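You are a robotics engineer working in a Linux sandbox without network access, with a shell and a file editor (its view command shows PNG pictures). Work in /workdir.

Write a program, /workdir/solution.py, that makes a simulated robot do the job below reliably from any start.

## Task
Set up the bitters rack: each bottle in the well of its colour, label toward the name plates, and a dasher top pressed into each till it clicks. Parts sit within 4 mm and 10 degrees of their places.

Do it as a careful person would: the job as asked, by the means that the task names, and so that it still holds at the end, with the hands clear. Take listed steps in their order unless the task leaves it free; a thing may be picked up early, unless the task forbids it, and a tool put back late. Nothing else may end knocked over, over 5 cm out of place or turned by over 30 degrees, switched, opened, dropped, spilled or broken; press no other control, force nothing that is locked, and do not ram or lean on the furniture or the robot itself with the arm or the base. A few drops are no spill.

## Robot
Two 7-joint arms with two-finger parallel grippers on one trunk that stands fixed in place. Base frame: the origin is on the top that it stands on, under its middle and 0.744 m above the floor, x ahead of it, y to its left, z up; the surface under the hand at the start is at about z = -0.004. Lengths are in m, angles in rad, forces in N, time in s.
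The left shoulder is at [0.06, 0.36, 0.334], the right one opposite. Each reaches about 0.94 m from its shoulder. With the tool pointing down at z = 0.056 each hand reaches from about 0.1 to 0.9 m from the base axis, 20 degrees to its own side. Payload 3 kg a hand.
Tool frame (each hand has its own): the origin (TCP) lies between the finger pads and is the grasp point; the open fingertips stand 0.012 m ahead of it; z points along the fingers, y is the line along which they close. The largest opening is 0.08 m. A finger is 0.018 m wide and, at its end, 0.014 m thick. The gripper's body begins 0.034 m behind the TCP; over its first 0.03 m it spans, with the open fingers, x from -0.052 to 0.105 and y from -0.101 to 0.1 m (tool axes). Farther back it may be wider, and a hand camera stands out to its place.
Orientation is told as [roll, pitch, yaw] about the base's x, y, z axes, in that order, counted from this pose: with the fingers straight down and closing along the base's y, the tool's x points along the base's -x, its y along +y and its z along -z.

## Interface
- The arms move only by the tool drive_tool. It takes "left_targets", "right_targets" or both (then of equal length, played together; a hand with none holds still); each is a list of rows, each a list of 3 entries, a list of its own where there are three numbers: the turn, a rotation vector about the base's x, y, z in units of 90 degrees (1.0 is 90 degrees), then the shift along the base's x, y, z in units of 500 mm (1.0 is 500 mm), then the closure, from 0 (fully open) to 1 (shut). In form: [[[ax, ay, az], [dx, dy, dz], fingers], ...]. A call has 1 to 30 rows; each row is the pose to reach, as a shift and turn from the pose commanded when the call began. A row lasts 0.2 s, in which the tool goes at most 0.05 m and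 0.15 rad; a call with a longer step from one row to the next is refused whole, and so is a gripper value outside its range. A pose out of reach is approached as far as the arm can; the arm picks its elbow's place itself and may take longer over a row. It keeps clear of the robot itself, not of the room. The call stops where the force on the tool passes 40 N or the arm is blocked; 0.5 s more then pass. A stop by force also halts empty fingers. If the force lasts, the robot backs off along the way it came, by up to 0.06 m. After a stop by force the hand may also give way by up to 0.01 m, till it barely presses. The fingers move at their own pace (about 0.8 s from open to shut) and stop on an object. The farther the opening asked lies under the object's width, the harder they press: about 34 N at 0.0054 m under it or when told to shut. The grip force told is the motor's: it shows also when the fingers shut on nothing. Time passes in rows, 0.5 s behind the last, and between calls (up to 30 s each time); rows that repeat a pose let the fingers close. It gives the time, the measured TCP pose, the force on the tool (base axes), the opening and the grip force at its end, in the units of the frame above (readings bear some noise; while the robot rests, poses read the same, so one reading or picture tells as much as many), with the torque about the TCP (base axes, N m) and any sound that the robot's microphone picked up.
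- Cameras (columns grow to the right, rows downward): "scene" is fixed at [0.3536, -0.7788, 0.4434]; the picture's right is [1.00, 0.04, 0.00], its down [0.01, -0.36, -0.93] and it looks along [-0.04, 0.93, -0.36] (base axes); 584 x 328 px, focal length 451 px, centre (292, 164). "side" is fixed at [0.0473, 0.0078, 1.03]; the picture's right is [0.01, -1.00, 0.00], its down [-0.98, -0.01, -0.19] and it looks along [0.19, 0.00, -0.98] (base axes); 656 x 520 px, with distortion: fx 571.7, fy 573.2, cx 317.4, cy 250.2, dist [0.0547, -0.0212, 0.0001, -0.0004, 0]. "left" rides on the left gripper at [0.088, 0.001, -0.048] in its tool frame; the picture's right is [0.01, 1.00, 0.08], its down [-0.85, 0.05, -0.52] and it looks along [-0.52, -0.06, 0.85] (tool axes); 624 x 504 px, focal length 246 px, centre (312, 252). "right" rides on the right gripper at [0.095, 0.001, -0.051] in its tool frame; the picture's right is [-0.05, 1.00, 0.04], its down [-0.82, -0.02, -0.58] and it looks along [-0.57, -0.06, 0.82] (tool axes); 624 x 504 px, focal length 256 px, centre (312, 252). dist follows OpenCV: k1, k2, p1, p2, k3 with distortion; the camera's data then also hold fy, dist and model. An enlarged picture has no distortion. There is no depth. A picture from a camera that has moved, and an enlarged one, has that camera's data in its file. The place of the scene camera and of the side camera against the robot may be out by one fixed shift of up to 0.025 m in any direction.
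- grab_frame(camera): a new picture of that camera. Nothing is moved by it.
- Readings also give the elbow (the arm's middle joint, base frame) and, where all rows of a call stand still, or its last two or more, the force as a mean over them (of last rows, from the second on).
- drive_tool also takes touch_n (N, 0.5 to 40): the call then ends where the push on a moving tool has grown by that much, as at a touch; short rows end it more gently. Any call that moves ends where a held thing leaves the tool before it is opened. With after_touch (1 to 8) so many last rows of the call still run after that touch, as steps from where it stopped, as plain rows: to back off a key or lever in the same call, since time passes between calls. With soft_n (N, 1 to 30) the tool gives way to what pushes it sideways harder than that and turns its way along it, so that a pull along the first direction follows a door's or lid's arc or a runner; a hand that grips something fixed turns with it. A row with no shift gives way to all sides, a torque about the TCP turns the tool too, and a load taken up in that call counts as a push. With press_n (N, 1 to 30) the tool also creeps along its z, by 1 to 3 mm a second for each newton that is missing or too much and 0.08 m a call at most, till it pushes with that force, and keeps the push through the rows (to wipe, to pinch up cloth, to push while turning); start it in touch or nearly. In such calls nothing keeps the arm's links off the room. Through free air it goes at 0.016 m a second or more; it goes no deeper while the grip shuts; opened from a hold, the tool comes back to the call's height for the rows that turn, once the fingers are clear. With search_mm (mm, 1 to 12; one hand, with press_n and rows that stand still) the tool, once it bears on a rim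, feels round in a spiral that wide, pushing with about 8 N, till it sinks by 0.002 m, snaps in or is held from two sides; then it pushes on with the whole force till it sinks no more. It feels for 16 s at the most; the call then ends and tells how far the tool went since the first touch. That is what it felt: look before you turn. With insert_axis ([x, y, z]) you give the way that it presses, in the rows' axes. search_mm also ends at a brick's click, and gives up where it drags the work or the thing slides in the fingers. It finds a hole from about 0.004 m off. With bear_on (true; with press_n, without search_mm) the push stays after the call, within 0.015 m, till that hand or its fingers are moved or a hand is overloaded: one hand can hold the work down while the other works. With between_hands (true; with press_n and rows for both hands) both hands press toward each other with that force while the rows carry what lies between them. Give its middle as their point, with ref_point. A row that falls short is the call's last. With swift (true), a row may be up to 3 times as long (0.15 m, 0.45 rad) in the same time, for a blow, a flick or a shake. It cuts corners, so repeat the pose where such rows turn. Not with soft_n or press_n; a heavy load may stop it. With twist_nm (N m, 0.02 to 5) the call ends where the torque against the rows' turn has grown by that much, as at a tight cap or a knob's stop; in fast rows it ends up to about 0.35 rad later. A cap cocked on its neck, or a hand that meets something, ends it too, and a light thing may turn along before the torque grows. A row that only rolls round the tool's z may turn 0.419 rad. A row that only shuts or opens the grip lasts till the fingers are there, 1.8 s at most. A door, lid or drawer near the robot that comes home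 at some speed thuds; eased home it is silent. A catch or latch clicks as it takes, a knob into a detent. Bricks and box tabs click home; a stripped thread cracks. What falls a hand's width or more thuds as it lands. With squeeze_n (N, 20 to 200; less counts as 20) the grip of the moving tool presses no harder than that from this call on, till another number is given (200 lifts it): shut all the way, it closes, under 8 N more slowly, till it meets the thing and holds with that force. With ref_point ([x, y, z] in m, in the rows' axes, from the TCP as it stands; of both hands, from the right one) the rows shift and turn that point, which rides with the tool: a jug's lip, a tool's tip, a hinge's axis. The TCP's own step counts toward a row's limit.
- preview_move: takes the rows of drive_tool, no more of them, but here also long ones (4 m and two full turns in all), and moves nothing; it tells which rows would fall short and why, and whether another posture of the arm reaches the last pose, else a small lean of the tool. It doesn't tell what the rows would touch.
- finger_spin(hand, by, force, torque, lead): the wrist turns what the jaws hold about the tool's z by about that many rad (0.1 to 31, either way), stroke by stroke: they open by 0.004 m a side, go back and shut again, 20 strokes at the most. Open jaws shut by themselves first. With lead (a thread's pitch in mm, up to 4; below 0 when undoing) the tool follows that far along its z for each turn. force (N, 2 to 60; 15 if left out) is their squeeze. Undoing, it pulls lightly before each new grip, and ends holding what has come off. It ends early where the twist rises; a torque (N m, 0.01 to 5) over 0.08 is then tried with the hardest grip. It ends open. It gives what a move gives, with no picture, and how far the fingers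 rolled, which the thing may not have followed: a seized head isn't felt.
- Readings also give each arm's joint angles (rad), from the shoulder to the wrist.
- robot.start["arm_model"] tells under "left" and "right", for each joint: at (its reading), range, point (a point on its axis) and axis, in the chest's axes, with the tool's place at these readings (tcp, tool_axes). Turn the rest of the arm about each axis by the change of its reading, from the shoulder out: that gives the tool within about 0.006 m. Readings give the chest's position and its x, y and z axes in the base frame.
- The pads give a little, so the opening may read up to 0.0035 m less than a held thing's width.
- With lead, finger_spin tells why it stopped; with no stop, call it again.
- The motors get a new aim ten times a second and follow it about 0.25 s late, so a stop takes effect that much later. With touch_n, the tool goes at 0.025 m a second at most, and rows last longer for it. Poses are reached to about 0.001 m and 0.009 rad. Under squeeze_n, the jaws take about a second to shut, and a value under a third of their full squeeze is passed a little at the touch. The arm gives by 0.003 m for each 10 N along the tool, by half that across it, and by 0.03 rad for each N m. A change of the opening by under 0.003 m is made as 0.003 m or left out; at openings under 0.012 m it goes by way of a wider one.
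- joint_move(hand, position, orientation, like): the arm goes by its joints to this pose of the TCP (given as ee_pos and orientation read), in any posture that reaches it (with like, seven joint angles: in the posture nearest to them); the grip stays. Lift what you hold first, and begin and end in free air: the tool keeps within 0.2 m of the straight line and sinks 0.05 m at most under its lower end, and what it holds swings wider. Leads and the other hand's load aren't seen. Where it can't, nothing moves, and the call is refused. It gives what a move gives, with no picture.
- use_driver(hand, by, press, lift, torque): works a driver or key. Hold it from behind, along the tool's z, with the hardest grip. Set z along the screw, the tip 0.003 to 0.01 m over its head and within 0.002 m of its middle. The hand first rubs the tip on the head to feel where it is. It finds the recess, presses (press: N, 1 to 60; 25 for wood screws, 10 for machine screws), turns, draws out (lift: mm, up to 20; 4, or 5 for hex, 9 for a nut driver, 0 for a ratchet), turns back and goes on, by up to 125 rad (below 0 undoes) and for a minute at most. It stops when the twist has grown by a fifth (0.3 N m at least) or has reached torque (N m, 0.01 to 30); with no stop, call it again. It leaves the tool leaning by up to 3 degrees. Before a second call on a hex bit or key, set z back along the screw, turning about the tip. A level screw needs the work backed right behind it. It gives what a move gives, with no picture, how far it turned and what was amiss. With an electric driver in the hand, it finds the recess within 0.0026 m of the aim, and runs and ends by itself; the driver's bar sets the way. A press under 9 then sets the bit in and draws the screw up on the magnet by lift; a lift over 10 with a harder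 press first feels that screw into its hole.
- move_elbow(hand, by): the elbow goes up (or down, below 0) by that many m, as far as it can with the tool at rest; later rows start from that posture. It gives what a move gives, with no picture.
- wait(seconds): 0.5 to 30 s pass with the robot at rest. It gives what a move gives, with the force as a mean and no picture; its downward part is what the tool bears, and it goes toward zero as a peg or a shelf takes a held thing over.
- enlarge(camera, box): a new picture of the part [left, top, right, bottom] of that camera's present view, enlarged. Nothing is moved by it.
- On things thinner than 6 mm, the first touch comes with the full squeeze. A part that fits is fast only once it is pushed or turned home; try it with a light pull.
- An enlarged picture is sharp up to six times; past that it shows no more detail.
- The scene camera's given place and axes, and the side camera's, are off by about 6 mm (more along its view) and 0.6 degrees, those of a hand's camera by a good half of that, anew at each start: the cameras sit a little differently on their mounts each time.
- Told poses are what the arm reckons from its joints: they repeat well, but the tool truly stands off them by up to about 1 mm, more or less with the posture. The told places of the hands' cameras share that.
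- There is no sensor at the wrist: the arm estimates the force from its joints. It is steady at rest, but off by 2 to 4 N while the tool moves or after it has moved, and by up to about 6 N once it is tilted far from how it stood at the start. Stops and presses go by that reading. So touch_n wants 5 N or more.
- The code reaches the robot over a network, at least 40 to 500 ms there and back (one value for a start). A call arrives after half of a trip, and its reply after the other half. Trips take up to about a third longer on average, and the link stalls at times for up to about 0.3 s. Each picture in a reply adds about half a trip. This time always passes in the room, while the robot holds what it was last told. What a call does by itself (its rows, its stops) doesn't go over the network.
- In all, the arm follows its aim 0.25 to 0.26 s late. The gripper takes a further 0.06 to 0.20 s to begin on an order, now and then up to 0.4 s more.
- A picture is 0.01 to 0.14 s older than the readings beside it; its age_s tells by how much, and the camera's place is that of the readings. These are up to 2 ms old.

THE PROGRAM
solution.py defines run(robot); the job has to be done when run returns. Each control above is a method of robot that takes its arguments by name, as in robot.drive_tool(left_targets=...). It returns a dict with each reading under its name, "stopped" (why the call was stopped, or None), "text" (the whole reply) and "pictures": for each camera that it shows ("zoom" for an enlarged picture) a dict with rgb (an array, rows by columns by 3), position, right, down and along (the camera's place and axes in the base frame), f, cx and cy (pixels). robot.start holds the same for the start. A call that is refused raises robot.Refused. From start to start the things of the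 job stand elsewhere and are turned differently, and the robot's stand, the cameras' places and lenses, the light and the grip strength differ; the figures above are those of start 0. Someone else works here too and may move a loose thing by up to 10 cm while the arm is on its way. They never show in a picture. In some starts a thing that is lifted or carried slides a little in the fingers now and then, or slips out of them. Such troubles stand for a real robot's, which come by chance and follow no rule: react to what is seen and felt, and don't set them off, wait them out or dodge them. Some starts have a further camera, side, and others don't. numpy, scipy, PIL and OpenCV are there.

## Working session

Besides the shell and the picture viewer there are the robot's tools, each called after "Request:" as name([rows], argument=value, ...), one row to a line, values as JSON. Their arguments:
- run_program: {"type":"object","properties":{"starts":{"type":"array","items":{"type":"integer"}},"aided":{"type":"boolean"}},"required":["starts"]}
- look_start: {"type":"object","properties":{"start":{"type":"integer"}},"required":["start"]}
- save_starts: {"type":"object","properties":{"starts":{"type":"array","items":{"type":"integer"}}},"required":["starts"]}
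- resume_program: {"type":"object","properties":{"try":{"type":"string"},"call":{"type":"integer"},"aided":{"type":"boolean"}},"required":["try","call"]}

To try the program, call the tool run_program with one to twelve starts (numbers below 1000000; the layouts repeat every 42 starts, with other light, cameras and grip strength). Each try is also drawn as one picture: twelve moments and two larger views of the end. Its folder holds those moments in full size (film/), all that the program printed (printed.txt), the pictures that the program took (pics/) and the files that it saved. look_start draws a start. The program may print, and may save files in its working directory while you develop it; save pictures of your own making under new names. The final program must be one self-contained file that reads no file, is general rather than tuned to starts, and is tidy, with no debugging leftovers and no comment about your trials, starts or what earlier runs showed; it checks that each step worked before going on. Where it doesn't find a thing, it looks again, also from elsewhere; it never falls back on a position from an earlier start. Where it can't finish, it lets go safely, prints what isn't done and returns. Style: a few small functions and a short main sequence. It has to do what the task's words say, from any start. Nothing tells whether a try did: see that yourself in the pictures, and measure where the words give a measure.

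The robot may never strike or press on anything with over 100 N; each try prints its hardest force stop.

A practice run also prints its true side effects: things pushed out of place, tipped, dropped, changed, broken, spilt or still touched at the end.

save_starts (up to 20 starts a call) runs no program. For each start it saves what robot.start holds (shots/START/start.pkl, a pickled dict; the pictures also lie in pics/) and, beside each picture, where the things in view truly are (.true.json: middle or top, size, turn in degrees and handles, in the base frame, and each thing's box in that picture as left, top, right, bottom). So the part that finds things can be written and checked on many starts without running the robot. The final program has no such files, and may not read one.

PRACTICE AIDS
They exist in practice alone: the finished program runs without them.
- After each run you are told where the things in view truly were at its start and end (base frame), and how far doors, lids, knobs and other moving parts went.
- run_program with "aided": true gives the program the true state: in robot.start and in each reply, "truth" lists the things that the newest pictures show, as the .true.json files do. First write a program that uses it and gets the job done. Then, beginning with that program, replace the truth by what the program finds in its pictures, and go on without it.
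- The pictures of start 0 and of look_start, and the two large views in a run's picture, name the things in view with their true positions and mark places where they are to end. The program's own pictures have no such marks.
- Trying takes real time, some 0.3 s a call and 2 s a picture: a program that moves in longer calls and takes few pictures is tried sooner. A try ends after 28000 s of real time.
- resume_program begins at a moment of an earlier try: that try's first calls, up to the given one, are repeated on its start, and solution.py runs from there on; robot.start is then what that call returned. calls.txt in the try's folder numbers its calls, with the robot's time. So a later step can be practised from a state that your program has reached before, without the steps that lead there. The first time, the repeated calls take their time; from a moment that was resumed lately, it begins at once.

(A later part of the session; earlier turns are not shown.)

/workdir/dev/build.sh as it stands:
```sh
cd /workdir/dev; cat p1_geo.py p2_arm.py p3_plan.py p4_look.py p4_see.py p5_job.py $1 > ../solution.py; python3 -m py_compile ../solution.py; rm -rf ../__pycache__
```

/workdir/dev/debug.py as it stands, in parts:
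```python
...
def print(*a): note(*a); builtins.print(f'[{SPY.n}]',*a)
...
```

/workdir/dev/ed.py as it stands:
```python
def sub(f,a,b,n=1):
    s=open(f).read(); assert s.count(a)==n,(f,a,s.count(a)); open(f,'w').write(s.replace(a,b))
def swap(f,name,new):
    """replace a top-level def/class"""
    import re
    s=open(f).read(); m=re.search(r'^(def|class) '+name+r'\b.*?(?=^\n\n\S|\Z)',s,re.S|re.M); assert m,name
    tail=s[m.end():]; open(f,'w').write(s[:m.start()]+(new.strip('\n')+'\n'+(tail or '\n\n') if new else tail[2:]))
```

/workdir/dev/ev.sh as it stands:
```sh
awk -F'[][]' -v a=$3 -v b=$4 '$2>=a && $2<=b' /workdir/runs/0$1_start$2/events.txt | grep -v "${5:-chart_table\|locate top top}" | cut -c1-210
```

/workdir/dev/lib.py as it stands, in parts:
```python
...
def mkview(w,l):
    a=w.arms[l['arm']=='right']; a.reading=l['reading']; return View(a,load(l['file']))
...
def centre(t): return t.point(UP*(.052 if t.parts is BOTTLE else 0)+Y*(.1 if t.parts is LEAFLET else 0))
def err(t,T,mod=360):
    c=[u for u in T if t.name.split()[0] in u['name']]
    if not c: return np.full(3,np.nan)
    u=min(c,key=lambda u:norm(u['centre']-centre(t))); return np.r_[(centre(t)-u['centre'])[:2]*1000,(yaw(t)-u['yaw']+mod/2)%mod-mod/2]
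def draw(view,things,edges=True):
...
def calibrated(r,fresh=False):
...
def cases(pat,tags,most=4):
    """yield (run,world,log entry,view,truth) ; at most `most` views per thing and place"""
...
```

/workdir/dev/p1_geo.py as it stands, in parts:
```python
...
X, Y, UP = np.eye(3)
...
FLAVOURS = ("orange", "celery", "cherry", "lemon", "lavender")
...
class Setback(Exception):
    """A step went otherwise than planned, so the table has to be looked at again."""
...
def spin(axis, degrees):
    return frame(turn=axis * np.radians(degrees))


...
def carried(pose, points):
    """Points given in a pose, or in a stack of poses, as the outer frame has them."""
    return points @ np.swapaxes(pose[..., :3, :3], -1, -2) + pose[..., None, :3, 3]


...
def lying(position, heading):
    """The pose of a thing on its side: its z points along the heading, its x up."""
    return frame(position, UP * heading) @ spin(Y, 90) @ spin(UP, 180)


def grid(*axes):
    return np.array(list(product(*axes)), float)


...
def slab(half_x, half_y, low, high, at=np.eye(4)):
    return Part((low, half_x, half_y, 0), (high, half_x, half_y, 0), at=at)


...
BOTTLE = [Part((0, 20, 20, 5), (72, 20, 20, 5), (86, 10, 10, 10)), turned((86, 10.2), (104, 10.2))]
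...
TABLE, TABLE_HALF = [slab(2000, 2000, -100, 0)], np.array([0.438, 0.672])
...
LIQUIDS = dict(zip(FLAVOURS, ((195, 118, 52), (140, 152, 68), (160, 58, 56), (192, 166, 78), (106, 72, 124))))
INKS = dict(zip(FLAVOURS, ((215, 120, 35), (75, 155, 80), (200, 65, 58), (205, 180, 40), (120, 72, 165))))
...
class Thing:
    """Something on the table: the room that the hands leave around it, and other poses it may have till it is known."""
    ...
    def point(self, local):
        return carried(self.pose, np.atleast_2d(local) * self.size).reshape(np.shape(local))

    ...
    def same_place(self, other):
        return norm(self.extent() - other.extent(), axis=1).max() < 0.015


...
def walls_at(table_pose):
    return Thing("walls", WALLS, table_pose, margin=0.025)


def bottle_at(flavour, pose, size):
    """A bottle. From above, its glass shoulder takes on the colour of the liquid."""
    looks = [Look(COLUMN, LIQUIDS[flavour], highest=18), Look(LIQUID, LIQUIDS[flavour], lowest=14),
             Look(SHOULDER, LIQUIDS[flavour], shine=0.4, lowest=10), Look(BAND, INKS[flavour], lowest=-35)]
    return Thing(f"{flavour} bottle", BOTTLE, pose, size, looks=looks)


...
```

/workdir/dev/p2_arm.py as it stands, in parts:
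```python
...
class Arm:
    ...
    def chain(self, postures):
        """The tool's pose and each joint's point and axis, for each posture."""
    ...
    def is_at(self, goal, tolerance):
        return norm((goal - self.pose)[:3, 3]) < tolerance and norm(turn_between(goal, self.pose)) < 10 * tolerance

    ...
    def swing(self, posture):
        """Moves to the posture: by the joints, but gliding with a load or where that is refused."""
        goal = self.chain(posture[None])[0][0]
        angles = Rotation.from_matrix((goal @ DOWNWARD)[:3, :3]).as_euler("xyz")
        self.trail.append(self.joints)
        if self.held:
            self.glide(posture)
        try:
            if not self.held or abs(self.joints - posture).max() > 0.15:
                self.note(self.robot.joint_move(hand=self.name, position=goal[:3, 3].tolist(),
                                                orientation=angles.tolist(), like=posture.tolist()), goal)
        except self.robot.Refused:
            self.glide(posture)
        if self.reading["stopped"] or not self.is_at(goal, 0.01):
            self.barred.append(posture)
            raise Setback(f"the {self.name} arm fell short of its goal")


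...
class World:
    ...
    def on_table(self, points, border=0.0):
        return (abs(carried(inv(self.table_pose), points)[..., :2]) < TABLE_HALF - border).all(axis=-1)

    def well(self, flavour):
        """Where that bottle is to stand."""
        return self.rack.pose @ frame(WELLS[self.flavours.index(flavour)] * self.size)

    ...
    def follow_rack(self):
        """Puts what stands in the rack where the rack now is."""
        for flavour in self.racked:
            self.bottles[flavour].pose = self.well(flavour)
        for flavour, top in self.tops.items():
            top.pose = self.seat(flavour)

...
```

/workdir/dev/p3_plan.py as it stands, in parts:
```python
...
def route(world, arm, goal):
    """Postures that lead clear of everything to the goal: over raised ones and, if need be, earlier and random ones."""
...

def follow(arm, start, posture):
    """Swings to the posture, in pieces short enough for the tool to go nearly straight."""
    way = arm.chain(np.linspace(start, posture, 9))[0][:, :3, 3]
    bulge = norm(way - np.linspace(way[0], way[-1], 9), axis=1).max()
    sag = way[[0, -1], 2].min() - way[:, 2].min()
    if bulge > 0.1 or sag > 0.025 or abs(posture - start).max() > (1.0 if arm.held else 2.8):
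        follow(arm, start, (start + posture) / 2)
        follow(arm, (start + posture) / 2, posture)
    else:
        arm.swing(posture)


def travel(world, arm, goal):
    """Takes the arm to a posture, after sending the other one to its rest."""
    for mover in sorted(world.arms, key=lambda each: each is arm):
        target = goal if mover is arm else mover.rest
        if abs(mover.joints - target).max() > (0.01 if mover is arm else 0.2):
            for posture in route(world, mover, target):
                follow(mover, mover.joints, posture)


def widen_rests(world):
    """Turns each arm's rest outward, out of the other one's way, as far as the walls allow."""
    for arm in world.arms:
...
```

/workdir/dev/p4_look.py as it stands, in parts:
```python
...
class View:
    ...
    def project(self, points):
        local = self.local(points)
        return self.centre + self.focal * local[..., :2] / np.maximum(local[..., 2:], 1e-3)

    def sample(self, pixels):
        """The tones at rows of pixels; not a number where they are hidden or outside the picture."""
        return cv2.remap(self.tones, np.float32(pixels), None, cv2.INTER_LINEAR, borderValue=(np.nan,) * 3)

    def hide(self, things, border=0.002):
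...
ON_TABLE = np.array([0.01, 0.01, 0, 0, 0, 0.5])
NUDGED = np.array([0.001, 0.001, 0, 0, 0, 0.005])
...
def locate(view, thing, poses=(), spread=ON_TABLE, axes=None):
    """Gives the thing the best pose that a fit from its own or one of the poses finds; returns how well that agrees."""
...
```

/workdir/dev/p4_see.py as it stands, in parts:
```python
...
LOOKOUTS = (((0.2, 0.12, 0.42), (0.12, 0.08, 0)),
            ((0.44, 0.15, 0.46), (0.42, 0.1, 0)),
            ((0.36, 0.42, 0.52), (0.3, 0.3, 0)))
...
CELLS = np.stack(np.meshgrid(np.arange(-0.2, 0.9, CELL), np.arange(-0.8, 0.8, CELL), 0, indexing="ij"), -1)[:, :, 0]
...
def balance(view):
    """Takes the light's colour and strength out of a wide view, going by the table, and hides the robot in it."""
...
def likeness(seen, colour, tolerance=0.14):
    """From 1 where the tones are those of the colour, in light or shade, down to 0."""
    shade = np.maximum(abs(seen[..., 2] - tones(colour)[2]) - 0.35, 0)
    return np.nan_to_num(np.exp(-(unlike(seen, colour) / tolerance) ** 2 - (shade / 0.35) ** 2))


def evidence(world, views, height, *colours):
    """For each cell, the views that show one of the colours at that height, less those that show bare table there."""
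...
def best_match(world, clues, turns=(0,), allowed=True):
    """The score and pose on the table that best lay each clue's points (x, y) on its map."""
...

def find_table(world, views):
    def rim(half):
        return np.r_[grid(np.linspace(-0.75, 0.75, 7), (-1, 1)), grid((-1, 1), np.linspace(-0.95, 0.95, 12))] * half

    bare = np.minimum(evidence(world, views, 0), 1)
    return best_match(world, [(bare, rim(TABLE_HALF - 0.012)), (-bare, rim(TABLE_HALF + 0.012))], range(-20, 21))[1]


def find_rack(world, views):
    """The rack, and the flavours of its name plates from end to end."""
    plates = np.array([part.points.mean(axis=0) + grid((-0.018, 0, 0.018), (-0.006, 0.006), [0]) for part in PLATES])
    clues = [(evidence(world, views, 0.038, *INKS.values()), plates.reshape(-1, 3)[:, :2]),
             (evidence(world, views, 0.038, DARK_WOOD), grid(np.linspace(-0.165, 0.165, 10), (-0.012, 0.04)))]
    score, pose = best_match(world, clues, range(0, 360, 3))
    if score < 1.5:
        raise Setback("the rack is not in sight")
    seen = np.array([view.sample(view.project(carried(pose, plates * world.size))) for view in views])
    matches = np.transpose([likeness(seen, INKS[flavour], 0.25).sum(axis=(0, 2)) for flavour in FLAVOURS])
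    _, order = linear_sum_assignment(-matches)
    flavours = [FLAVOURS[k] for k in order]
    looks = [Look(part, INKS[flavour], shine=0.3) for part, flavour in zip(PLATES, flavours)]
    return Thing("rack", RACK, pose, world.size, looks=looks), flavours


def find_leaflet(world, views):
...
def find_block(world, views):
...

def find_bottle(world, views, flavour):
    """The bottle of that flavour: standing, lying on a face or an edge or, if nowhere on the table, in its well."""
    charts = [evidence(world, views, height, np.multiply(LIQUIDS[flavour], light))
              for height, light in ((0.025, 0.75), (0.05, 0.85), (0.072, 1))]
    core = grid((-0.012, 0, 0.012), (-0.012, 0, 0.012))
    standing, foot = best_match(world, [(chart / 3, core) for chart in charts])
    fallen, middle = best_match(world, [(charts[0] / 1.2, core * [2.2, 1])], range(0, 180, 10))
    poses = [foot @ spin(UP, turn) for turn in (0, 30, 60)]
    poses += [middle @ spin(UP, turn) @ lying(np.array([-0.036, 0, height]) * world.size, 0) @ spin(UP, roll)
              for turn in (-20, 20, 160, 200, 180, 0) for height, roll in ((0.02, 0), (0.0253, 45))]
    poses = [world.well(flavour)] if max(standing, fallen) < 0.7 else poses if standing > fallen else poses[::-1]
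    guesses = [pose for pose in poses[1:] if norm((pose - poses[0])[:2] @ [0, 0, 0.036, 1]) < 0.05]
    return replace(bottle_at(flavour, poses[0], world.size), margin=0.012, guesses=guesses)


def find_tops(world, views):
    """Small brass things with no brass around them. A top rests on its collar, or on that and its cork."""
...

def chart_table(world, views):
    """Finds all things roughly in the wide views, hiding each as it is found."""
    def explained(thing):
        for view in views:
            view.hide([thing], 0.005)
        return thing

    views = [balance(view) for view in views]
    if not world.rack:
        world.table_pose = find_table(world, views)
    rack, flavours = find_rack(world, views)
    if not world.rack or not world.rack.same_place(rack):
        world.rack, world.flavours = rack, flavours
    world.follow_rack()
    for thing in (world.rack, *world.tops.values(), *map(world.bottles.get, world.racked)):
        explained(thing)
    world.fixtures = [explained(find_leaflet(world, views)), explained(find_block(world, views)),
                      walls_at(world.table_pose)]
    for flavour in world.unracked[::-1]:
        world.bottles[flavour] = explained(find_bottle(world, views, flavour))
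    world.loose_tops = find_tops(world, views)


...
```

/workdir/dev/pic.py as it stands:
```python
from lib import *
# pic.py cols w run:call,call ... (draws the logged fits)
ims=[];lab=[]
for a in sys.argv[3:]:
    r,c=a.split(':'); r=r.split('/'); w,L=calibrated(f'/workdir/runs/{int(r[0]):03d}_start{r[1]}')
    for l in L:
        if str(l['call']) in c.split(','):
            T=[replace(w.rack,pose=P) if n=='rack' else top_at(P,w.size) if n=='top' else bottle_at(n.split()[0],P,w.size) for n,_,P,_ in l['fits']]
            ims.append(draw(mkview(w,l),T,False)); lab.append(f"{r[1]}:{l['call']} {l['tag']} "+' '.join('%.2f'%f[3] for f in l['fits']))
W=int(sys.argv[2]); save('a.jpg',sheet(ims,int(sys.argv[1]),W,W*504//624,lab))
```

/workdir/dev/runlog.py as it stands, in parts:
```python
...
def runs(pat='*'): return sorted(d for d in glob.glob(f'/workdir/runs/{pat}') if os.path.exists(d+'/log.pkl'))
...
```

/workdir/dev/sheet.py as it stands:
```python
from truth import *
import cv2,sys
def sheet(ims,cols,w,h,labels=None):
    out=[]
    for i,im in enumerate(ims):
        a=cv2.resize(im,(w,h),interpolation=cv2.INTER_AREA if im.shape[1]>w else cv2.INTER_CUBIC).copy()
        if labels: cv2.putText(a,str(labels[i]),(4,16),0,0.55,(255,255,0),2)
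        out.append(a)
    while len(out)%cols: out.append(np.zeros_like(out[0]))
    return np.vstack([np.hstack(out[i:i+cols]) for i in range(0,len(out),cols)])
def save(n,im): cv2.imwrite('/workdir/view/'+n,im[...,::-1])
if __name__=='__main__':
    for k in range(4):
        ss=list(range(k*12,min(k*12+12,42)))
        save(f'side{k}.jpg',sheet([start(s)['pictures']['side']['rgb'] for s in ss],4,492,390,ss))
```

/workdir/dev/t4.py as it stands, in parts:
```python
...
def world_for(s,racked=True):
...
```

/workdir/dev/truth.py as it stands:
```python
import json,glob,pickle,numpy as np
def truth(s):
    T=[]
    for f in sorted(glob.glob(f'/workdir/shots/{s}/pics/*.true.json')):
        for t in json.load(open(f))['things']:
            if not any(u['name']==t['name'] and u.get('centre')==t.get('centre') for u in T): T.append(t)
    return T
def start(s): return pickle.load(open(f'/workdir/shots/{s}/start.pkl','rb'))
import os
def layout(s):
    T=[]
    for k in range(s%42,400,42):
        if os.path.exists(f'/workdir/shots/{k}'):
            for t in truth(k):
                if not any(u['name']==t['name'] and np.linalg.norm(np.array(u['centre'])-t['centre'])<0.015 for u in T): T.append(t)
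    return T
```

View /workdir/view/a.jpg

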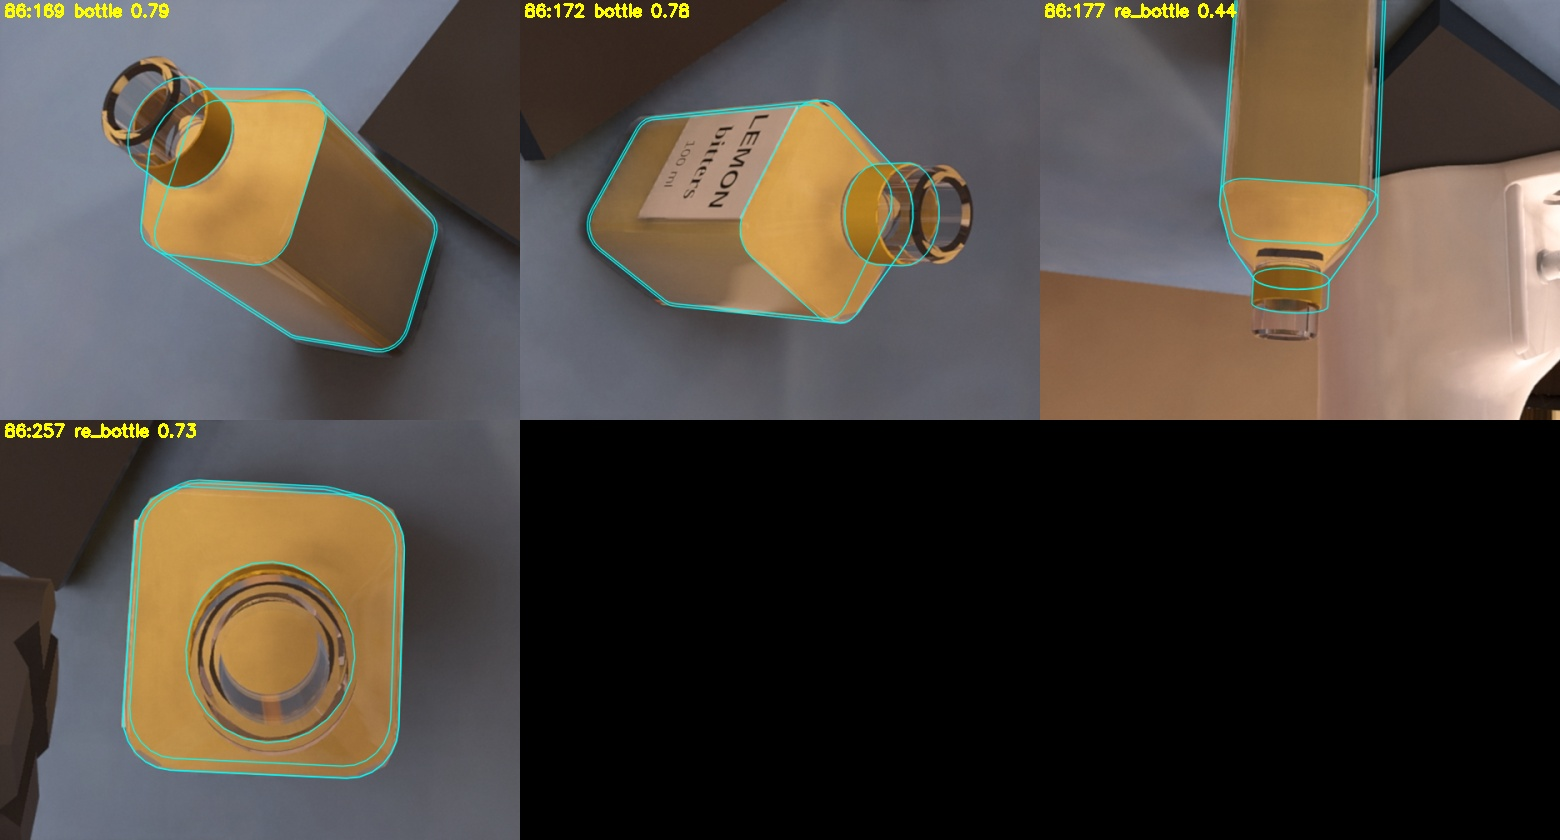

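```bash
cd /workdir/dev; mkdir -p v024; cp p?_*.py v024/; cat ed.py
python3 - <<'E'
from ed import *
sub('p4_see.py','''def find_table(world, views):''','''def match_flavours(samples, colours):
    """The flavour whose colour each sample of tones has, with none given twice."""
    matches = [[likeness(seen, colour, 0.25).sum() for colour in colours.values()] for seen in samples]
    _, order = linear_sum_assignment(np.reshape(matches, (len(samples), len(colours))), maximize=True)
    return [list(colours)[k] for k in order]


def tones_at(views, points):
    return np.array([view.sample(view.project(points)[None]) for view in views])


def explained(views, thing):
    """Hides a thing that has been found, so that it is not taken for another."""
    for view in views:
        view.hide([thing], 0.005)
    return thing


def find_table(world, views):''')
sub('p4_see.py','''    seen = np.array([view.sample(view.project(carried(pose, plates * world.size))) for view in views])
    matches = np.transpose([likeness(seen, INKS[flavour], 0.25).sum(axis=(0, 2)) for flavour in FLAVOURS])
    _, order = linear_sum_assignment(-matches)
    flavours = [FLAVOURS[k] for k in order]
''','''    flavours = match_flavours([tones_at(views, plate) for plate in carried(pose, plates * world.size)], INKS)
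''')
swap('p4_see.py','find_bottle','''def bottle_poses(world, views, liquids):
    """Poses that the plainest bottle may have, the likeliest first: standing, or lying on a face or an edge."""
    charts = [evidence(world, views, height, *np.multiply(liquids, light))
              for height, light in ((0.025, 0.75), (0.05, 0.85), (0.072, 1))]
    core = grid((-0.012, 0, 0.012), (-0.012, 0, 0.012))
    standing, foot = best_match(world, [(chart / 3, core) for chart in charts])
    fallen, middle = best_match(world, [(charts[0] / 1.2, core * [2.2, 1])], range(0, 180, 10))
    if max(standing, fallen) < 0.7:
        return []
    poses = [foot @ spin(UP, turn) for turn in (0, 30, 60)]
    poses += [middle @ spin(UP, turn) @ lying(np.array([-0.036, 0, height]) * world.size, 0) @ spin(UP, roll)
              for turn in (-20, 20, 160, 200, 180, 0) for height, roll in ((0.02, 0), (0.0253, 45))]
    poses = poses if standing > fallen else poses[::-1]
    return [pose for pose in poses if norm((pose - poses[0])[:2] @ [0, 0, 0.036, 1]) < 0.05]


def find_bottles(world, views):
    """The bottles that are not racked yet, by flavour. One that is nowhere on the table may be in its well."""
    liquids, found, samples = {flavour: LIQUIDS[flavour] for flavour in world.unracked}, [], []
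    while len(found) < len(liquids) and (poses := bottle_poses(world, views, list(liquids.values()))):
        bottle = Thing("bottle", BOTTLE, poses[0], world.size)
        samples.append(tones_at(views, bottle.point(grid((-0.01, 0, 0.01), (-0.01, 0, 0.01), (0.025, 0.045, 0.065)))))
        explained(views, bottle)
        found.append(poses)
    poses = {flavour: [world.well(flavour)] for flavour in liquids} | dict(zip(match_flavours(samples, liquids), found))
    return {flavour: replace(bottle_at(flavour, pose, world.size), margin=0.012, guesses=others)
            for flavour, (pose, *others) in poses.items()}
''')
swap('p4_see.py','chart_table','''def chart_table(world, views):
    """Finds all things roughly in the wide views."""
    views = [balance(view) for view in views]
    if not world.rack:
        world.table_pose = find_table(world, views)
    rack, flavours = find_rack(world, views)
    if not world.rack or not world.rack.same_place(rack):
        world.rack, world.flavours = rack, flavours
    world.follow_rack()
    for thing in (world.rack, *world.tops.values(), *map(world.bottles.get, world.racked)):
        explained(views, thing)
    world.fixtures = [explained(views, find_leaflet(world, views)), explained(views, find_block(world, views)),
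                      walls_at(world.table_pose)]
    world.bottles.update(find_bottles(world, views))
    world.loose_tops = find_tops(world, views)
''')
E
python3 --version; cat e1.py; cat runlog.py
```

```text
def sub(f,a,b,n=1):
    s=open(f).read(); assert s.count(a)==n,(f,a,s.count(a)); open(f,'w').write(s.replace(a,b))
def swap(f,name,new):
    """replace a top-level def/class"""
    import re
    s=open(f).read(); m=re.search(r'^(def|class) '+name+r'\b.*?(?=^\n\n\S|\Z)',s,re.S|re.M); assert m,name
    tail=s[m.end():]; open(f,'w').write(s[:m.start()]+(new.strip('\n')+'\n'+(tail or '\n\n') if new else tail[2:]))
Python 3.13.15
from lib import *
ims=[]
for r in runs(sys.argv[1]+'*'):
    L=log(r); w=blank(); S=[l for l in L if l['tag']=='survey'][:6]; V=[mkview(w,l) for l in S]; T=sum((l['truth'] for l in S),[])
    t0=time.time(); chart_table(w,V); t1=time.time(); print(r[-11:],w.flavours==list(FLAVOURS),err(w.rack,T))
    C=[mkview(w,l) for l in L if l['tag']=='calib']
    for v in V: balance(v)
    for v in V+C: v.hide([v.hand,*w.bottles.values()],.006)
    calibrate(w,V+C); u=[u for u in T if 'rack' in u['name']][0]
    print('  cal',len(C),err(w.rack,T),'z %.1f'%((w.height-u['foot_top_z'][0])*1000),'s %.4f'%(w.size/u['size'][0]*.35),[(a.mount_error*1000).ravel().round(1) for a in w.arms],'%.1f %.1f s'%(t1-t0,time.time()-t1),np.array([agreement(v,w.rack) for v in V+C]))
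    if C: ims.append(draw(C[0],[w.rack]))
    chart_table(w,V); print('  ',{k:np.round(np.float64(v),1).tolist() for k,v in SC.items()}); print('  ',[(t.name[:3],err(t,T,180)[:3 if t in w.fixtures else 2].round(0).tolist()) for t in w.things()[1:]])
    ims.append(draw(V[1],w.things(),False))
save('a.jpg',sheet(ims[:8],4,420,339))
import pickle,glob,os,sys
from cam import *
def runs(pat='*'): return sorted(d for d in glob.glob(f'/workdir/runs/{pat}') if os.path.exists(d+'/log.pkl'))
def log(d):
    L=pickle.load(open(d+'/log.pkl','rb'))
    fs=sorted((f for f in glob.glob(d+'/pics/*.png') if not os.path.basename(f).startswith('000_')),key=lambda f:int(os.path.basename(f).split('_')[0]))
    for l,f in zip(L,fs): l['file']=f
    return [l for l in L if 'file' in l]
if __name__=='__main__':
    from sheet import sheet,save
    pat,tags,cols,w=sys.argv[1],sys.argv[2].split(','),int(sys.argv[3]),int(sys.argv[4]); sl=eval('np.s_[%s]'%(sys.argv[5] if len(sys.argv)>5 else ':'))
    L=[l for d in runs(pat+'*') for l in log(d) if l['tag'] in tags or tags==['all']][sl]
    save('a.jpg',sheet([load(l['file'])['rgb'] for l in L],cols,w,w*504//624,[l['file'].split('/')[3][:3]+'/'+os.path.basename(l['file'])[:3]+' '+l['tag'] for l in L]))
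```

```bash
cd /workdir/dev; cat > w3.py <<'E'
from lib import *
import lib
M=[]; _m=lib.match_flavours
def mf(samples,colours):
    r=_m(samples,colours)
    if colours is not INKS and len(r)>1:
        A=np.array([[likeness(s,colours[f],.25).sum() for f in r] for s in samples]); d=np.diag(A); G=(A+A.T)/(d[:,None]+d); np.fill_diagonal(G,0); M.append(G.max())
    return r
lib.match_flavours=mf
R=sum((runs(p+'*') for p in sys.argv[1].split(',')),[])[int(sys.argv[2])::2]
for r in R:
    w,L=calibrated(r); groups=[]; cur=[]
    for l in L:
        if l['tag']=='survey':
            if len(cur)>=3 and l['arm']=='left' or len(cur)<3 and l['arm']=='right': cur=[]
            cur.append(l)
            if len(cur)==6: groups.append(cur); cur=[]
        else: cur=[]
    for S in groups[:3]:
        T={t['name']:t for l in S for t in l['truth']}; V=[mkview(w,l) for l in S]
        if w.table_pose is None: w.table_pose=find_table(w,[balance(v) for v in V])
        B={n.split()[0]:t for n,t in T.items() if 'bottle' in n}
        w.racked={f for f,t in B.items() if norm(w.well(f)[:2,3]-t['centre'][:2])<.01}; w.bottles={f:bottle_at(f,w.well(f),w.size) for f in w.racked}
        if len(w.racked)==5: continue
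        M.clear(); t0=time.time(); chart_table(w,V); dt=time.time()-t0
        E=[(f[:3],round(norm(centre(w.bottles[f])[:2]-B[f]['centre'][:2])*1000),w.bottles[f].upright!=(B[f]['tilt']<20)) for f in w.unracked if f in B]
        print(r[-11:],S[0]['call'],'n',len(E),'maxerr',max(e[1] for e in E),'swap',np.round(M,2),'tops',len(w.loose_tops),'%.1fs'%dt,[e for e in E if e[1]>12 or e[2]],flush=True)
E
export OMP_NUM_THREADS=1; (timeout 560 python3 w3.py 024,022,021 0 > /tmp/a0 2>&1 & timeout 560 python3 w3.py 024,022,021 1 > /tmp/a1 2>&1; wait); cat /tmp/a0 /tmp/a1
```

```text
24_start108 8 n 5 maxerr 9 swap [0.62] tops 5 4.6s []
024_start86 9 n 5 maxerr 5 swap [0.67] tops 5 4.6s []
024_start86 223 n 2 maxerr 2 swap [0.] tops 5 2.5s []
024_start88 8 n 5 maxerr 3 swap [0.64] tops 5 5.0s []
024_start90 9 n 5 maxerr 5 swap [0.66] tops 5 4.8s []
024_start90 97 n 4 maxerr 5 swap [0.69] tops 5 4.1s []
024_start92 8 n 5 maxerr 4 swap [0.64] tops 5 4.7s []
024_start92 211 n 3 maxerr 3 swap [0.07] tops 5 3.3s []
024_start95 8 n 5 maxerr 3 swap [0.64] tops 5 5.7s []
024_start95 118 n 4 maxerr 4 swap [0.64] tops 6 4.4s []
024_start95 163 n 4 maxerr 4 swap [0.63] tops 5 4.1s []
022_start17 9 n 5 maxerr 1069 swap [0.56] tops 6 5.0s [('che', 1069, np.True_)]
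022_start30 9 n 5 maxerr 4 swap [0.64] tops 5 4.9s []
022_start34 9 n 5 maxerr 6 swap [0.62] tops 5 4.8s []
022_start36 8 n 5 maxerr 6 swap [0.67] tops 5 4.8s []
022_start38 8 n 5 maxerr 6 swap [0.68] tops 5 5.0s []
022_start40 9 n 5 maxerr 6 swap [0.62] tops 5 5.2s []
021_start21 9 n 5 maxerr 7 swap [0.61] tops 5 5.0s []
021_start23 9 n 5 maxerr 6 swap [0.6] tops 5 5.3s []
021_start25 9 n 5 maxerr 7 swap [0.65] tops 5 5.1s []
021_start27 8 n 5 maxerr 6 swap [0.57] tops 5 5.3s []
021_start29 9 n 5 maxerr 9 swap [0.59] tops 5 5.0s []
021_start31 8 n 5 maxerr 6 swap [0.76] tops 5 5.2s []
024_start85 8 n 5 maxerr 5 swap [0.71] tops 5 4.7s []
024_start87 9 n 5 maxerr 8 swap [0.71] tops 5 4.7s []
024_start89 8 n 5 maxerr 4 swap [0.66] tops 5 4.9s []
024_start89 103 n 4 maxerr 4 swap [0.68] tops 5 4.1s []
024_start91 8 n 5 maxerr 4 swap [0.73] tops 5 4.8s []
024_start94 8 n 5 maxerr 6 swap [0.62] tops 5 5.1s []
024_start94 104 n 4 maxerr 7 swap [0.6] tops 5 4.2s []
024_start97 9 n 5 maxerr 4 swap [0.62] tops 5 5.2s []
024_start97 110 n 4 maxerr 5 swap [0.64] tops 5 4.6s []
022_start24 8 n 5 maxerr 5 swap [0.64] tops 5 4.9s []
022_start33 9 n 5 maxerr 6 swap [0.6] tops 5 5.0s []
022_start35 9 n 5 maxerr 8 swap [0.62] tops 5 5.0s []
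022_start37 9 n 5 maxerr 4 swap [0.58] tops 6 5.0s []
022_start39 8 n 5 maxerr 8 swap [0.63] tops 5 6.5s []
022_start41 8 n 5 maxerr 6 swap [0.56] tops 5 5.3s []
021_start22 9 n 5 maxerr 9 swap [0.58] tops 6 5.3s []
021_start24 9 n 5 maxerr 7 swap [0.64] tops 5 5.3s []
021_start24 44 n 5 maxerr 4 swap [0.68] tops 5 5.3s []
021_start26 8 n 5 maxerr 3 swap [0.6] tops 5 4.8s []
021_start26 75 n 5 maxerr 8 swap [0.6] tops 5 5.0s []
021_start28 9 n 5 maxerr 5 swap [0.69] tops 5 4.9s []
021_start28 50 n 5 maxerr 7 swap [0.65] tops 5 5.4s []
021_start28 148 n 4 maxerr 4 swap [0.7] tops 5 4.1s []
021_start30 9 n 5 maxerr 4 swap [0.63] tops 5 4.8s []
021_start30 104 n 4 maxerr 5 swap [0.59] tops 5 4.3s []
021_start30 132 n 4 maxerr 5 swap [0.58] tops 5 4.8s []
021_start32 8 n 5 maxerr 6 swap [0.64] tops 5 5.2s []
```

```bash
cd /workdir/dev; cat > w1.py <<'E'
from lib import *
import lib
_b=lib.best_match
def bm(*a,**k):
    r=_b(*a,**k); print(round(r[0],1),r[1][:2,3],end='; '); return r
lib.best_match=bm
r=sys.argv[1]; w,L=calibrated(r)
S=[l for l in L if l['tag']=='survey'][:6]
V=[mkview(w,l) for l in S]; w.table_pose=find_table(w,[balance(v) for v in V]); chart_table(w,V)
T={t['name']:t for l in S for t in l['truth']}
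for k,b in w.bottles.items(): print(k,b.place,T[[n for n in T if k in n and 'bottle' in n][0]]['centre'])
tb=Thing('t',[slab(*TABLE_HALF*1000,0,1)],w.table_pose)
save('a.jpg',sheet([draw(mkview(w,l),list(w.bottles.values()),False) for l in S],3,520,420,['']*6))
E
OMP_NUM_THREADS=1 python3 w1.py /workdir/runs/022_start17
```

```text
0.4 [ 0.35 -0.17]; 8.0 [ 0.4  -0.18]; 19.3 [ 0.53 -0.08]; 7.6 [ 0.28 -0.29]; 6.2 [ 0.28 -0.27]; 5.5 [0.32 0.12]; 3.3 [ 0.24 -0.47]; 5.1 [0.2  0.19]; 3.3 [ 0.24 -0.47]; 4.4 [ 0.2  -0.06]; 3.3 [ 0.24 -0.47]; 4.0 [ 0.24 -0.47]; 3.3 [ 0.24 -0.47]; 1.1 [0.14 0.45]; 1.6 [0.16 0.46]; 5.5 [ 0.23 -0.15]; 5.5 [ 0.38 -0.41]; 5.5 [ 0.34 -0.44]; 5.2 [ 0.48 -0.07]; 3.5 [ 0.54 -0.37]; 0.5 [0.25 0.47]; 0.3 [-0.15  0.36]; orange [ 0.24 -0.47 -0.01] [0.24, -0.473, 0.044]
celery [ 0.2   0.19 -0.01] [0.198, 0.193, 0.044]
cherry [0.13 0.46 0.02] [0.339, -0.601, 0.044]
lemon [ 0.32  0.12 -0.01] [0.321, 0.115, 0.044]
lavender [ 0.2  -0.06 -0.01] [0.203, -0.065, 0.044]
```

View /workdir/view/a.jpg

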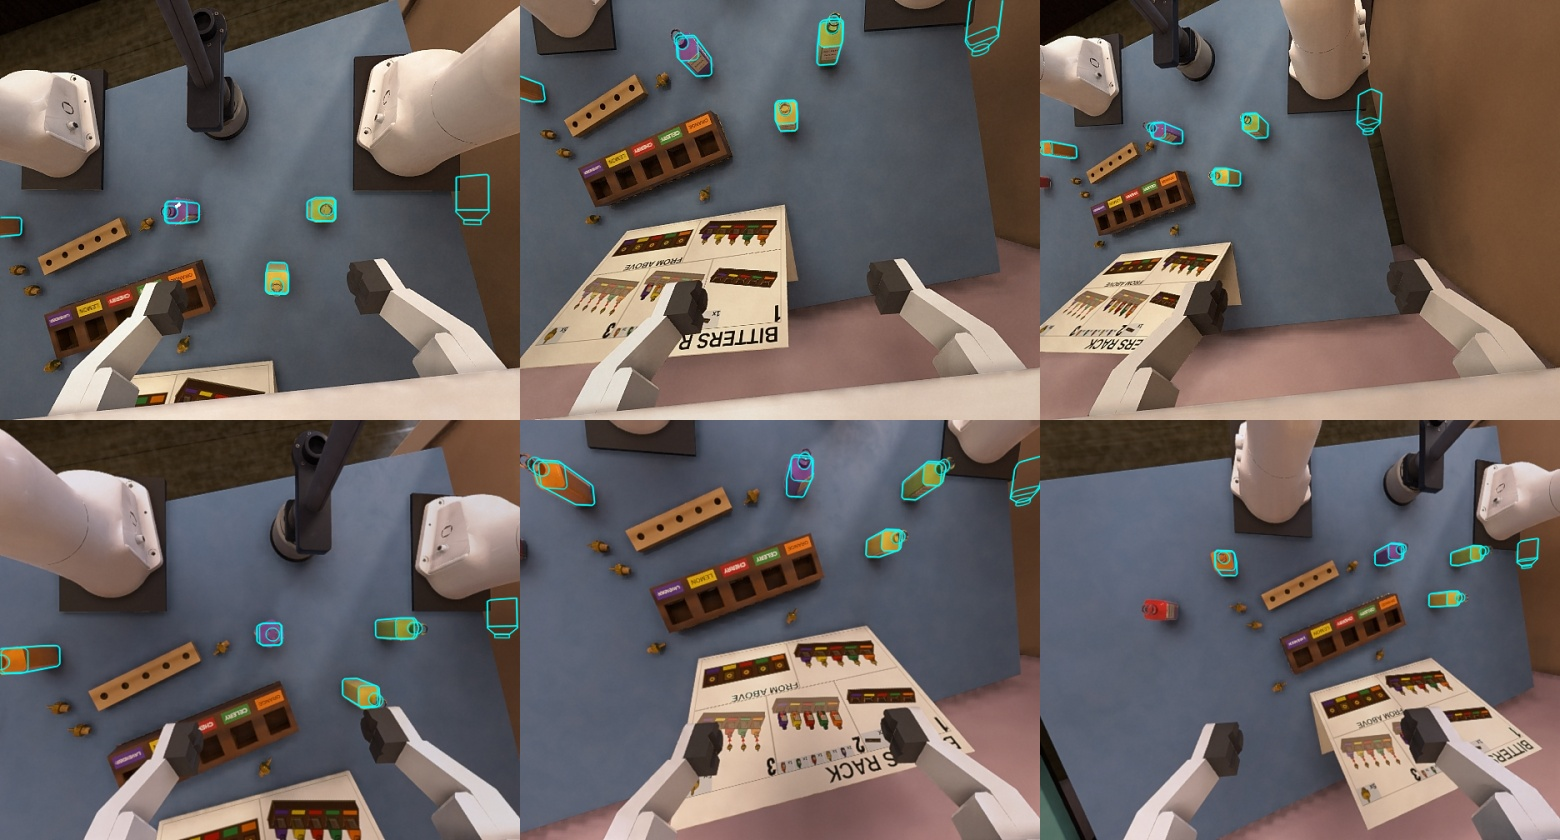

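```bash
cd /workdir/dev; python3 - <<'E'
from ed import *
sub('p4_see.py','''    core = grid((-0.012, 0, 0.012), (-0.012, 0, 0.012))
    standing, foot = best_match(world, [(chart / 3, core) for chart in charts])
    fallen, middle = best_match(world, [(charts[0] / 1.2, core * [2.2, 1])], range(0, 180, 10))
''','''    core, inner = grid((-0.012, 0, 0.012), (-0.012, 0, 0.012)), world.on_table(CELLS, 0.06)
    standing, foot = best_match(world, [(chart / 3, core) for chart in charts], allowed=inner)
    fallen, middle = best_match(world, [(charts[0] / 1.2, core * [2.2, 1])], range(0, 180, 10), inner)
''')
sub('p4_see.py','((0.44, 0.15, 0.46), (0.42, 0.1, 0)),','((0.44, 0.17, 0.46), (0.42, 0.18, 0)),')
sub('p2_arm.py','''            if not self.held or abs(self.joints - posture).max() > 0.15:''','''            if not self.held or not self.reading["stopped"] and abs(self.joints - posture).max() > 0.15:''')
swap('p3_plan.py','follow','''def follow(arm, start, posture):
    """Swings to the posture in pieces that take the tool nearly straight; gives up where the elbow strays."""
    way = arm.chain(np.linspace(start, posture, 9))[0][:, :3, 3]
    bulge = norm(way - np.linspace(way[0], way[-1], 9), axis=1).max()
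    sag = way[[0, -1], 2].min() - way[:, 2].min()
    if bulge > 0.1 or sag > 0.025 or abs(posture - start).max() > (1.0 if arm.held else 2.8):
        return follow(arm, start, (start + posture) / 2) and follow(arm, (start + posture) / 2, posture)
    arm.swing(posture)
    strayed = abs(arm.joints - posture).max() > 0.2
    arm.barred += [posture] * strayed
    return not strayed


def lead(world, arm, goal):
    """Takes the tool to where that posture has it, planning the way anew if the elbow strays."""
    for _ in range(4):
        for posture in route(world, arm, goal):
            if not follow(arm, arm.joints, posture):
                break
        if arm.is_at(arm.chain(goal[None])[0][0], 0.01):
            return
    raise Setback(f"the {arm.name} arm does not keep to its way")
''')
sub('p3_plan.py','''            for posture in route(world, mover, target):
                follow(mover, mover.joints, posture)
''','''            lead(world, mover, target)
''')
E
python3 - <<'E'
import sys; sys.path.insert(0,'/workdir/dev')
from t4 import *
m=[]
for s in range(42):
    w=world_for(s,False)
    P=np.array([t.place for t in [*w.bottles.values()]]); Q=np.array([t.place for t in w.loose_tops])
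    ex=os.path.exists(f'tables/{s}.pkl')
    e=lambda P:(TABLE_HALF-abs(carried(inv(w.table_pose),P)[:,:2])).min()
    m.append((s,ex,round(e(P),2),round(e(Q),2),round(P[:,1].min(),2),round(P[:,1].max(),2),round(P[:,0].min(),2),round(P[:,0].max(),2)))
m=np.array(m); print(m[m[:,1]>0][:,2:4].min(0), m[:,4:].min(0), m[:,4:].max(0), m[:,1].sum()); print(m[(m[:,4]<-.5)|(m[:,5]>.5)])
E
```

```text
[0.16 0.15] [-0.6   0.14  0.01  0.33] [-0.08  0.62  0.33  0.56] 32.0
[[16.    1.    0.18  0.29 -0.25  0.62  0.12  0.35]
 [17.    1.    0.24  0.31 -0.6   0.19  0.2   0.34]
 [24.    1.    0.23  0.21 -0.55  0.14  0.14  0.45]
 [36.    0.    0.14  0.15 -0.13  0.53  0.19  0.33]]
```

```bash
cd /workdir/dev; cat > w4.py <<'E'
from lib import *
R=[]
for r,w,l,v,u in cases(sys.argv[1],'re_bottle'):
    if u['tilt']>20: continue
    v.hide([v.hand]+v.others); row=[]
    for sp in (None,ON_TABLE,NUDGED,np.array([.001,.001,0,0,0,.02]),np.array([.0005,.0005,0,0,0,.01])):
        b=bottle_at(l['name'].split()[0],l['guess'],w.size); s=0 if sp is None else locate(v,b,spread=sp); e=err(b,[u]); row+=[norm(e[:2]),abs(e[2]),s]
    R.append(row)
    if max(row[3::3])>2.5 or max(row[4::3])>2.5: print(r[-11:],l['call'],np.array(row))
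R=np.array(R); print(len(R)); print(R.mean(0)); print(R.max(0)); print(R.min(0))
E
export OMP_NUM_THREADS=1; (timeout 560 python3 w4.py 024,020 > /tmp/a0 2>&1 & timeout 560 python3 w4.py 022,021 > /tmp/a1 2>&1; wait); cat /tmp/a0 /tmp/a1
```

```text
024_start86 143 [3.39 0.4  0.   2.74 0.37 0.72 2.69 0.34 0.72 2.7  0.07 0.72 2.6  0.27 0.72]
024_start86 177 [2.24 0.41 0.   7.64 0.28 0.44 1.68 0.23 0.37 1.77 1.22 0.38 1.37 0.32 0.36]
024_start87 224 [0.19 0.71 0.   0.84 7.17 0.52 0.5  0.73 0.52 0.21 1.28 0.51 0.21 0.86 0.51]
024_start88 72 [ 0.74 89.63  0.    0.75 89.59  0.71  0.74 89.62  0.71  0.74 89.58  0.71  0.75 89.59  0.71]
020_start16 211 [  0.12 179.62   0.     0.75 179.09   0.63   0.74 179.47   0.62   0.74 179.15   0.62   0.72 179.34   0.62]
020_start16 260 [ 0.46 89.6   0.    0.21 90.2   0.48  0.22 89.7   0.47  0.21 90.11  0.47  0.21 89.88  0.47]
103
[1.01 4.03 0.   1.01 3.99 0.65 0.94 3.95 0.65 0.94 3.88 0.65 0.91 3.88 0.65]
[  3.39 179.62   0.     7.64 179.09   0.8    2.69 179.47   0.8    2.7  179.15   0.8    2.6  179.34   0.8 ]
[0.12 0.   0.   0.06 0.   0.44 0.05 0.01 0.37 0.06 0.01 0.38 0.05 0.01 0.36]
022_start30 164 [ 2.01 90.76  0.    0.62 90.01  0.69  0.67 90.52  0.69  0.63 90.13  0.69  0.71 90.31  0.69]
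022_start34 167 [ 0.32 90.43  0.    1.02 90.16  0.67  0.97 90.42  0.67  0.99 90.36  0.67  0.97 90.42  0.67]
022_start37 225 [ 1.09 89.59  0.    0.89 91.87  0.5   0.83 89.73  0.5   0.9  90.98  0.51  0.68 89.66  0.5 ]
021_start22 185 [  0.51 179.85   0.     0.39 179.35   0.58   0.46 179.79   0.58   0.41 179.71   0.59   0.47 179.61   0.59]
021_start26 141 [  0.56 179.01   0.     1.2  179.73   0.75   1.17 179.24   0.75   1.2  179.64   0.76   1.16 179.45   0.75]
021_start30 338 [ 2.33 90.01  0.    2.18 89.05  0.74  2.19 89.73  0.74  2.19 89.19  0.74  2.19 89.4   0.74]
130
[0.9  5.98 0.   0.76 5.93 0.66 0.75 5.91 0.66 0.75 5.88 0.66 0.74 5.85 0.66]
[  3.17 179.85   0.     2.3  179.73   0.8    2.21 179.79   0.8    2.21 179.71   0.8    2.19 179.61   0.8 ]
[0.11 0.02 0.   0.09 0.   0.43 0.11 0.   0.43 0.1  0.   0.43 0.1  0.01 0.43]
```

```bash
cd /workdir/dev; sh ev.sh 24 88 455 478 xxx; echo; sh ev.sh 24 90 66 91 xxx; echo; sh ev.sh 24 91 225 281; echo; sh ev.sh 24 92 165 191; echo; sh ev.sh 24 94 85 97 xxx;  python3 pic.py 3 520 24/88:477 24/92:186,187,188 24/94:91,92,93
```

```text
[456] locate top top 0.77 [-7.6 -6.7  0. ] [ 0.  -0.   0.7]
[456] plan top [ 0.454 -0.427  0.005] right [-0.24  0.59 -0.09  2.07  0.36  1.26  0.17]
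[460] locate re_top top 0.79 [ 0.2 -1.   0. ] [-0. -0. -0.]
[464] fetch top r c8.6 w20.0 tilt 45
[477] locate held_ top 0.34 [ 0.1 -1.2 -0.1] [-0.   0.   0.3]
[477] locate held_ top 0.39 [ 1.  -3.5 -2.2] [-14.   -5.5  -4.9]
[477] locate held_ lemon bottle 0.28 [0. 0. 0.] [0. 0. 0.]
[477] Setback: the lemon bottle is not where it was.

[66] fetch orange r c2.4 w18.7 tilt 15
[77] locate put_rack rack 0.95 [-1.2 -0.4  0. ] [0. 0. 0.]
[78] locate held_ orange bottle 0.59 [-0.2 -0.4 -0.5] [-0.   0.  -0.8]
[78] locate held_ orange bottle 0.59 [-0.2 -0.4 -0.4] [-0.1  0.  -1.1]
[80] lower [0.2, 0.0, -0.7]
[88] locate bottle orange bottle 0.59 [1.9 1.2 0. ] [ 0.   0.  -0.4]
[90] locate bottle celery bottle 0.77 [-0.5  0.3  0. ] [0.  0.  7.8]
[90] Setback: the left arm has no clear way.

[227] glide off 0.6 0.001 [-0.36  0.25  1.21  1.84  0.6   1.09 -1.59] [ 0.16  0.13  0.62  1.82  0.77  1.18 -1.68]
[232] locate held_ top 0.73 [-0.8 -1.1 -0. ] [-0.1  0.1  0.8]
[232] locate held_ top 0.73 [-0.9 -1.   0. ] [-1.  -0.2  5.2]
[232] locate held_ cherry bottle 0.68 [-1.  -0.4  0.7] [ 0. -0.  0.]
[234] lower [0.1, 0.6, -0.8]
[237] locate put_top top 0.82 [ 0.7 -0.4  0. ] [0. 0. 0.]
[242] plan top [0.12  0.156 0.005] left [ 0.4   0.23  1.21  2.99 -1.33  0.88 -0.03]
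[244] REFUSED joint_move it found no way there; nothing moved [ 0.4   0.23  1.21  2.99 -1.33  0.88 -0.03] [0.106, -0.405, 0.628, 2.506, -0.778, 1.272, -0.218]
[246] ! drive_tool left stopped in row 28 (left hand): the arm was blocked (arm near the robot's body); the comman {}
[246] glide off 0.68 0.024 [ 0.4   0.23  1.21  2.99 -1.33  0.88 -0.03] [ 1.08  0.08  0.53  2.98 -1.21  0.76 -0.09]
[246] Setback: the left arm fell short of its goal.
[247] ! drive_tool left  {'s far as the arm can': "row 4 (row 4: the arm would meet the robot's body; short by 0.007 m and 0.0 rad)"}
[279] plan top [0.12  0.156 0.005] left [-0.26 -0.27  2.19  2.98 -0.84  0.61 -0.22]
[280] Setback: the left arm has no clear way.

[167] locate re_bottle cherry bottle 0.67 [-0.1  0.1  0. ] [ 0.  0. -1.]
[171] fetch cherry l c2.5 w19.1 tilt 0
[186] locate put_rack rack 0.56 [ 4.  -1.5  0. ] [ 0.   0.  -0.1]
[187] locate held_ cherry bottle 0.59 [ 0.4  0.8 -0.6] [ 0.1 -0.1  0.1]
[187] locate held_ cherry bottle 0.59 [ 0.5  0.9 -0. ] [ 0.5 -0.5  0. ]
[190] ! drive_tool left  {'ince the first touch': [-0.0015, 0.0047, -0.0043]}
[190] Setback: the cherry bottle did not go down all the way.

[88] locate bottle orange bottle 0.54 [0.5 0.7 0. ] [ 0.   0.  -0.2]
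[88] plan top [ 0.438 -0.276  0.008] left [ 0.85  0.83  0.17  1.72 -0.31  0.27 -3.  ]
[93] locate re_top top 0.76 [0.5 0.4 0. ] [-0.  -0.   0.1]
[97] Setback: the fingers did not get round the top.
```

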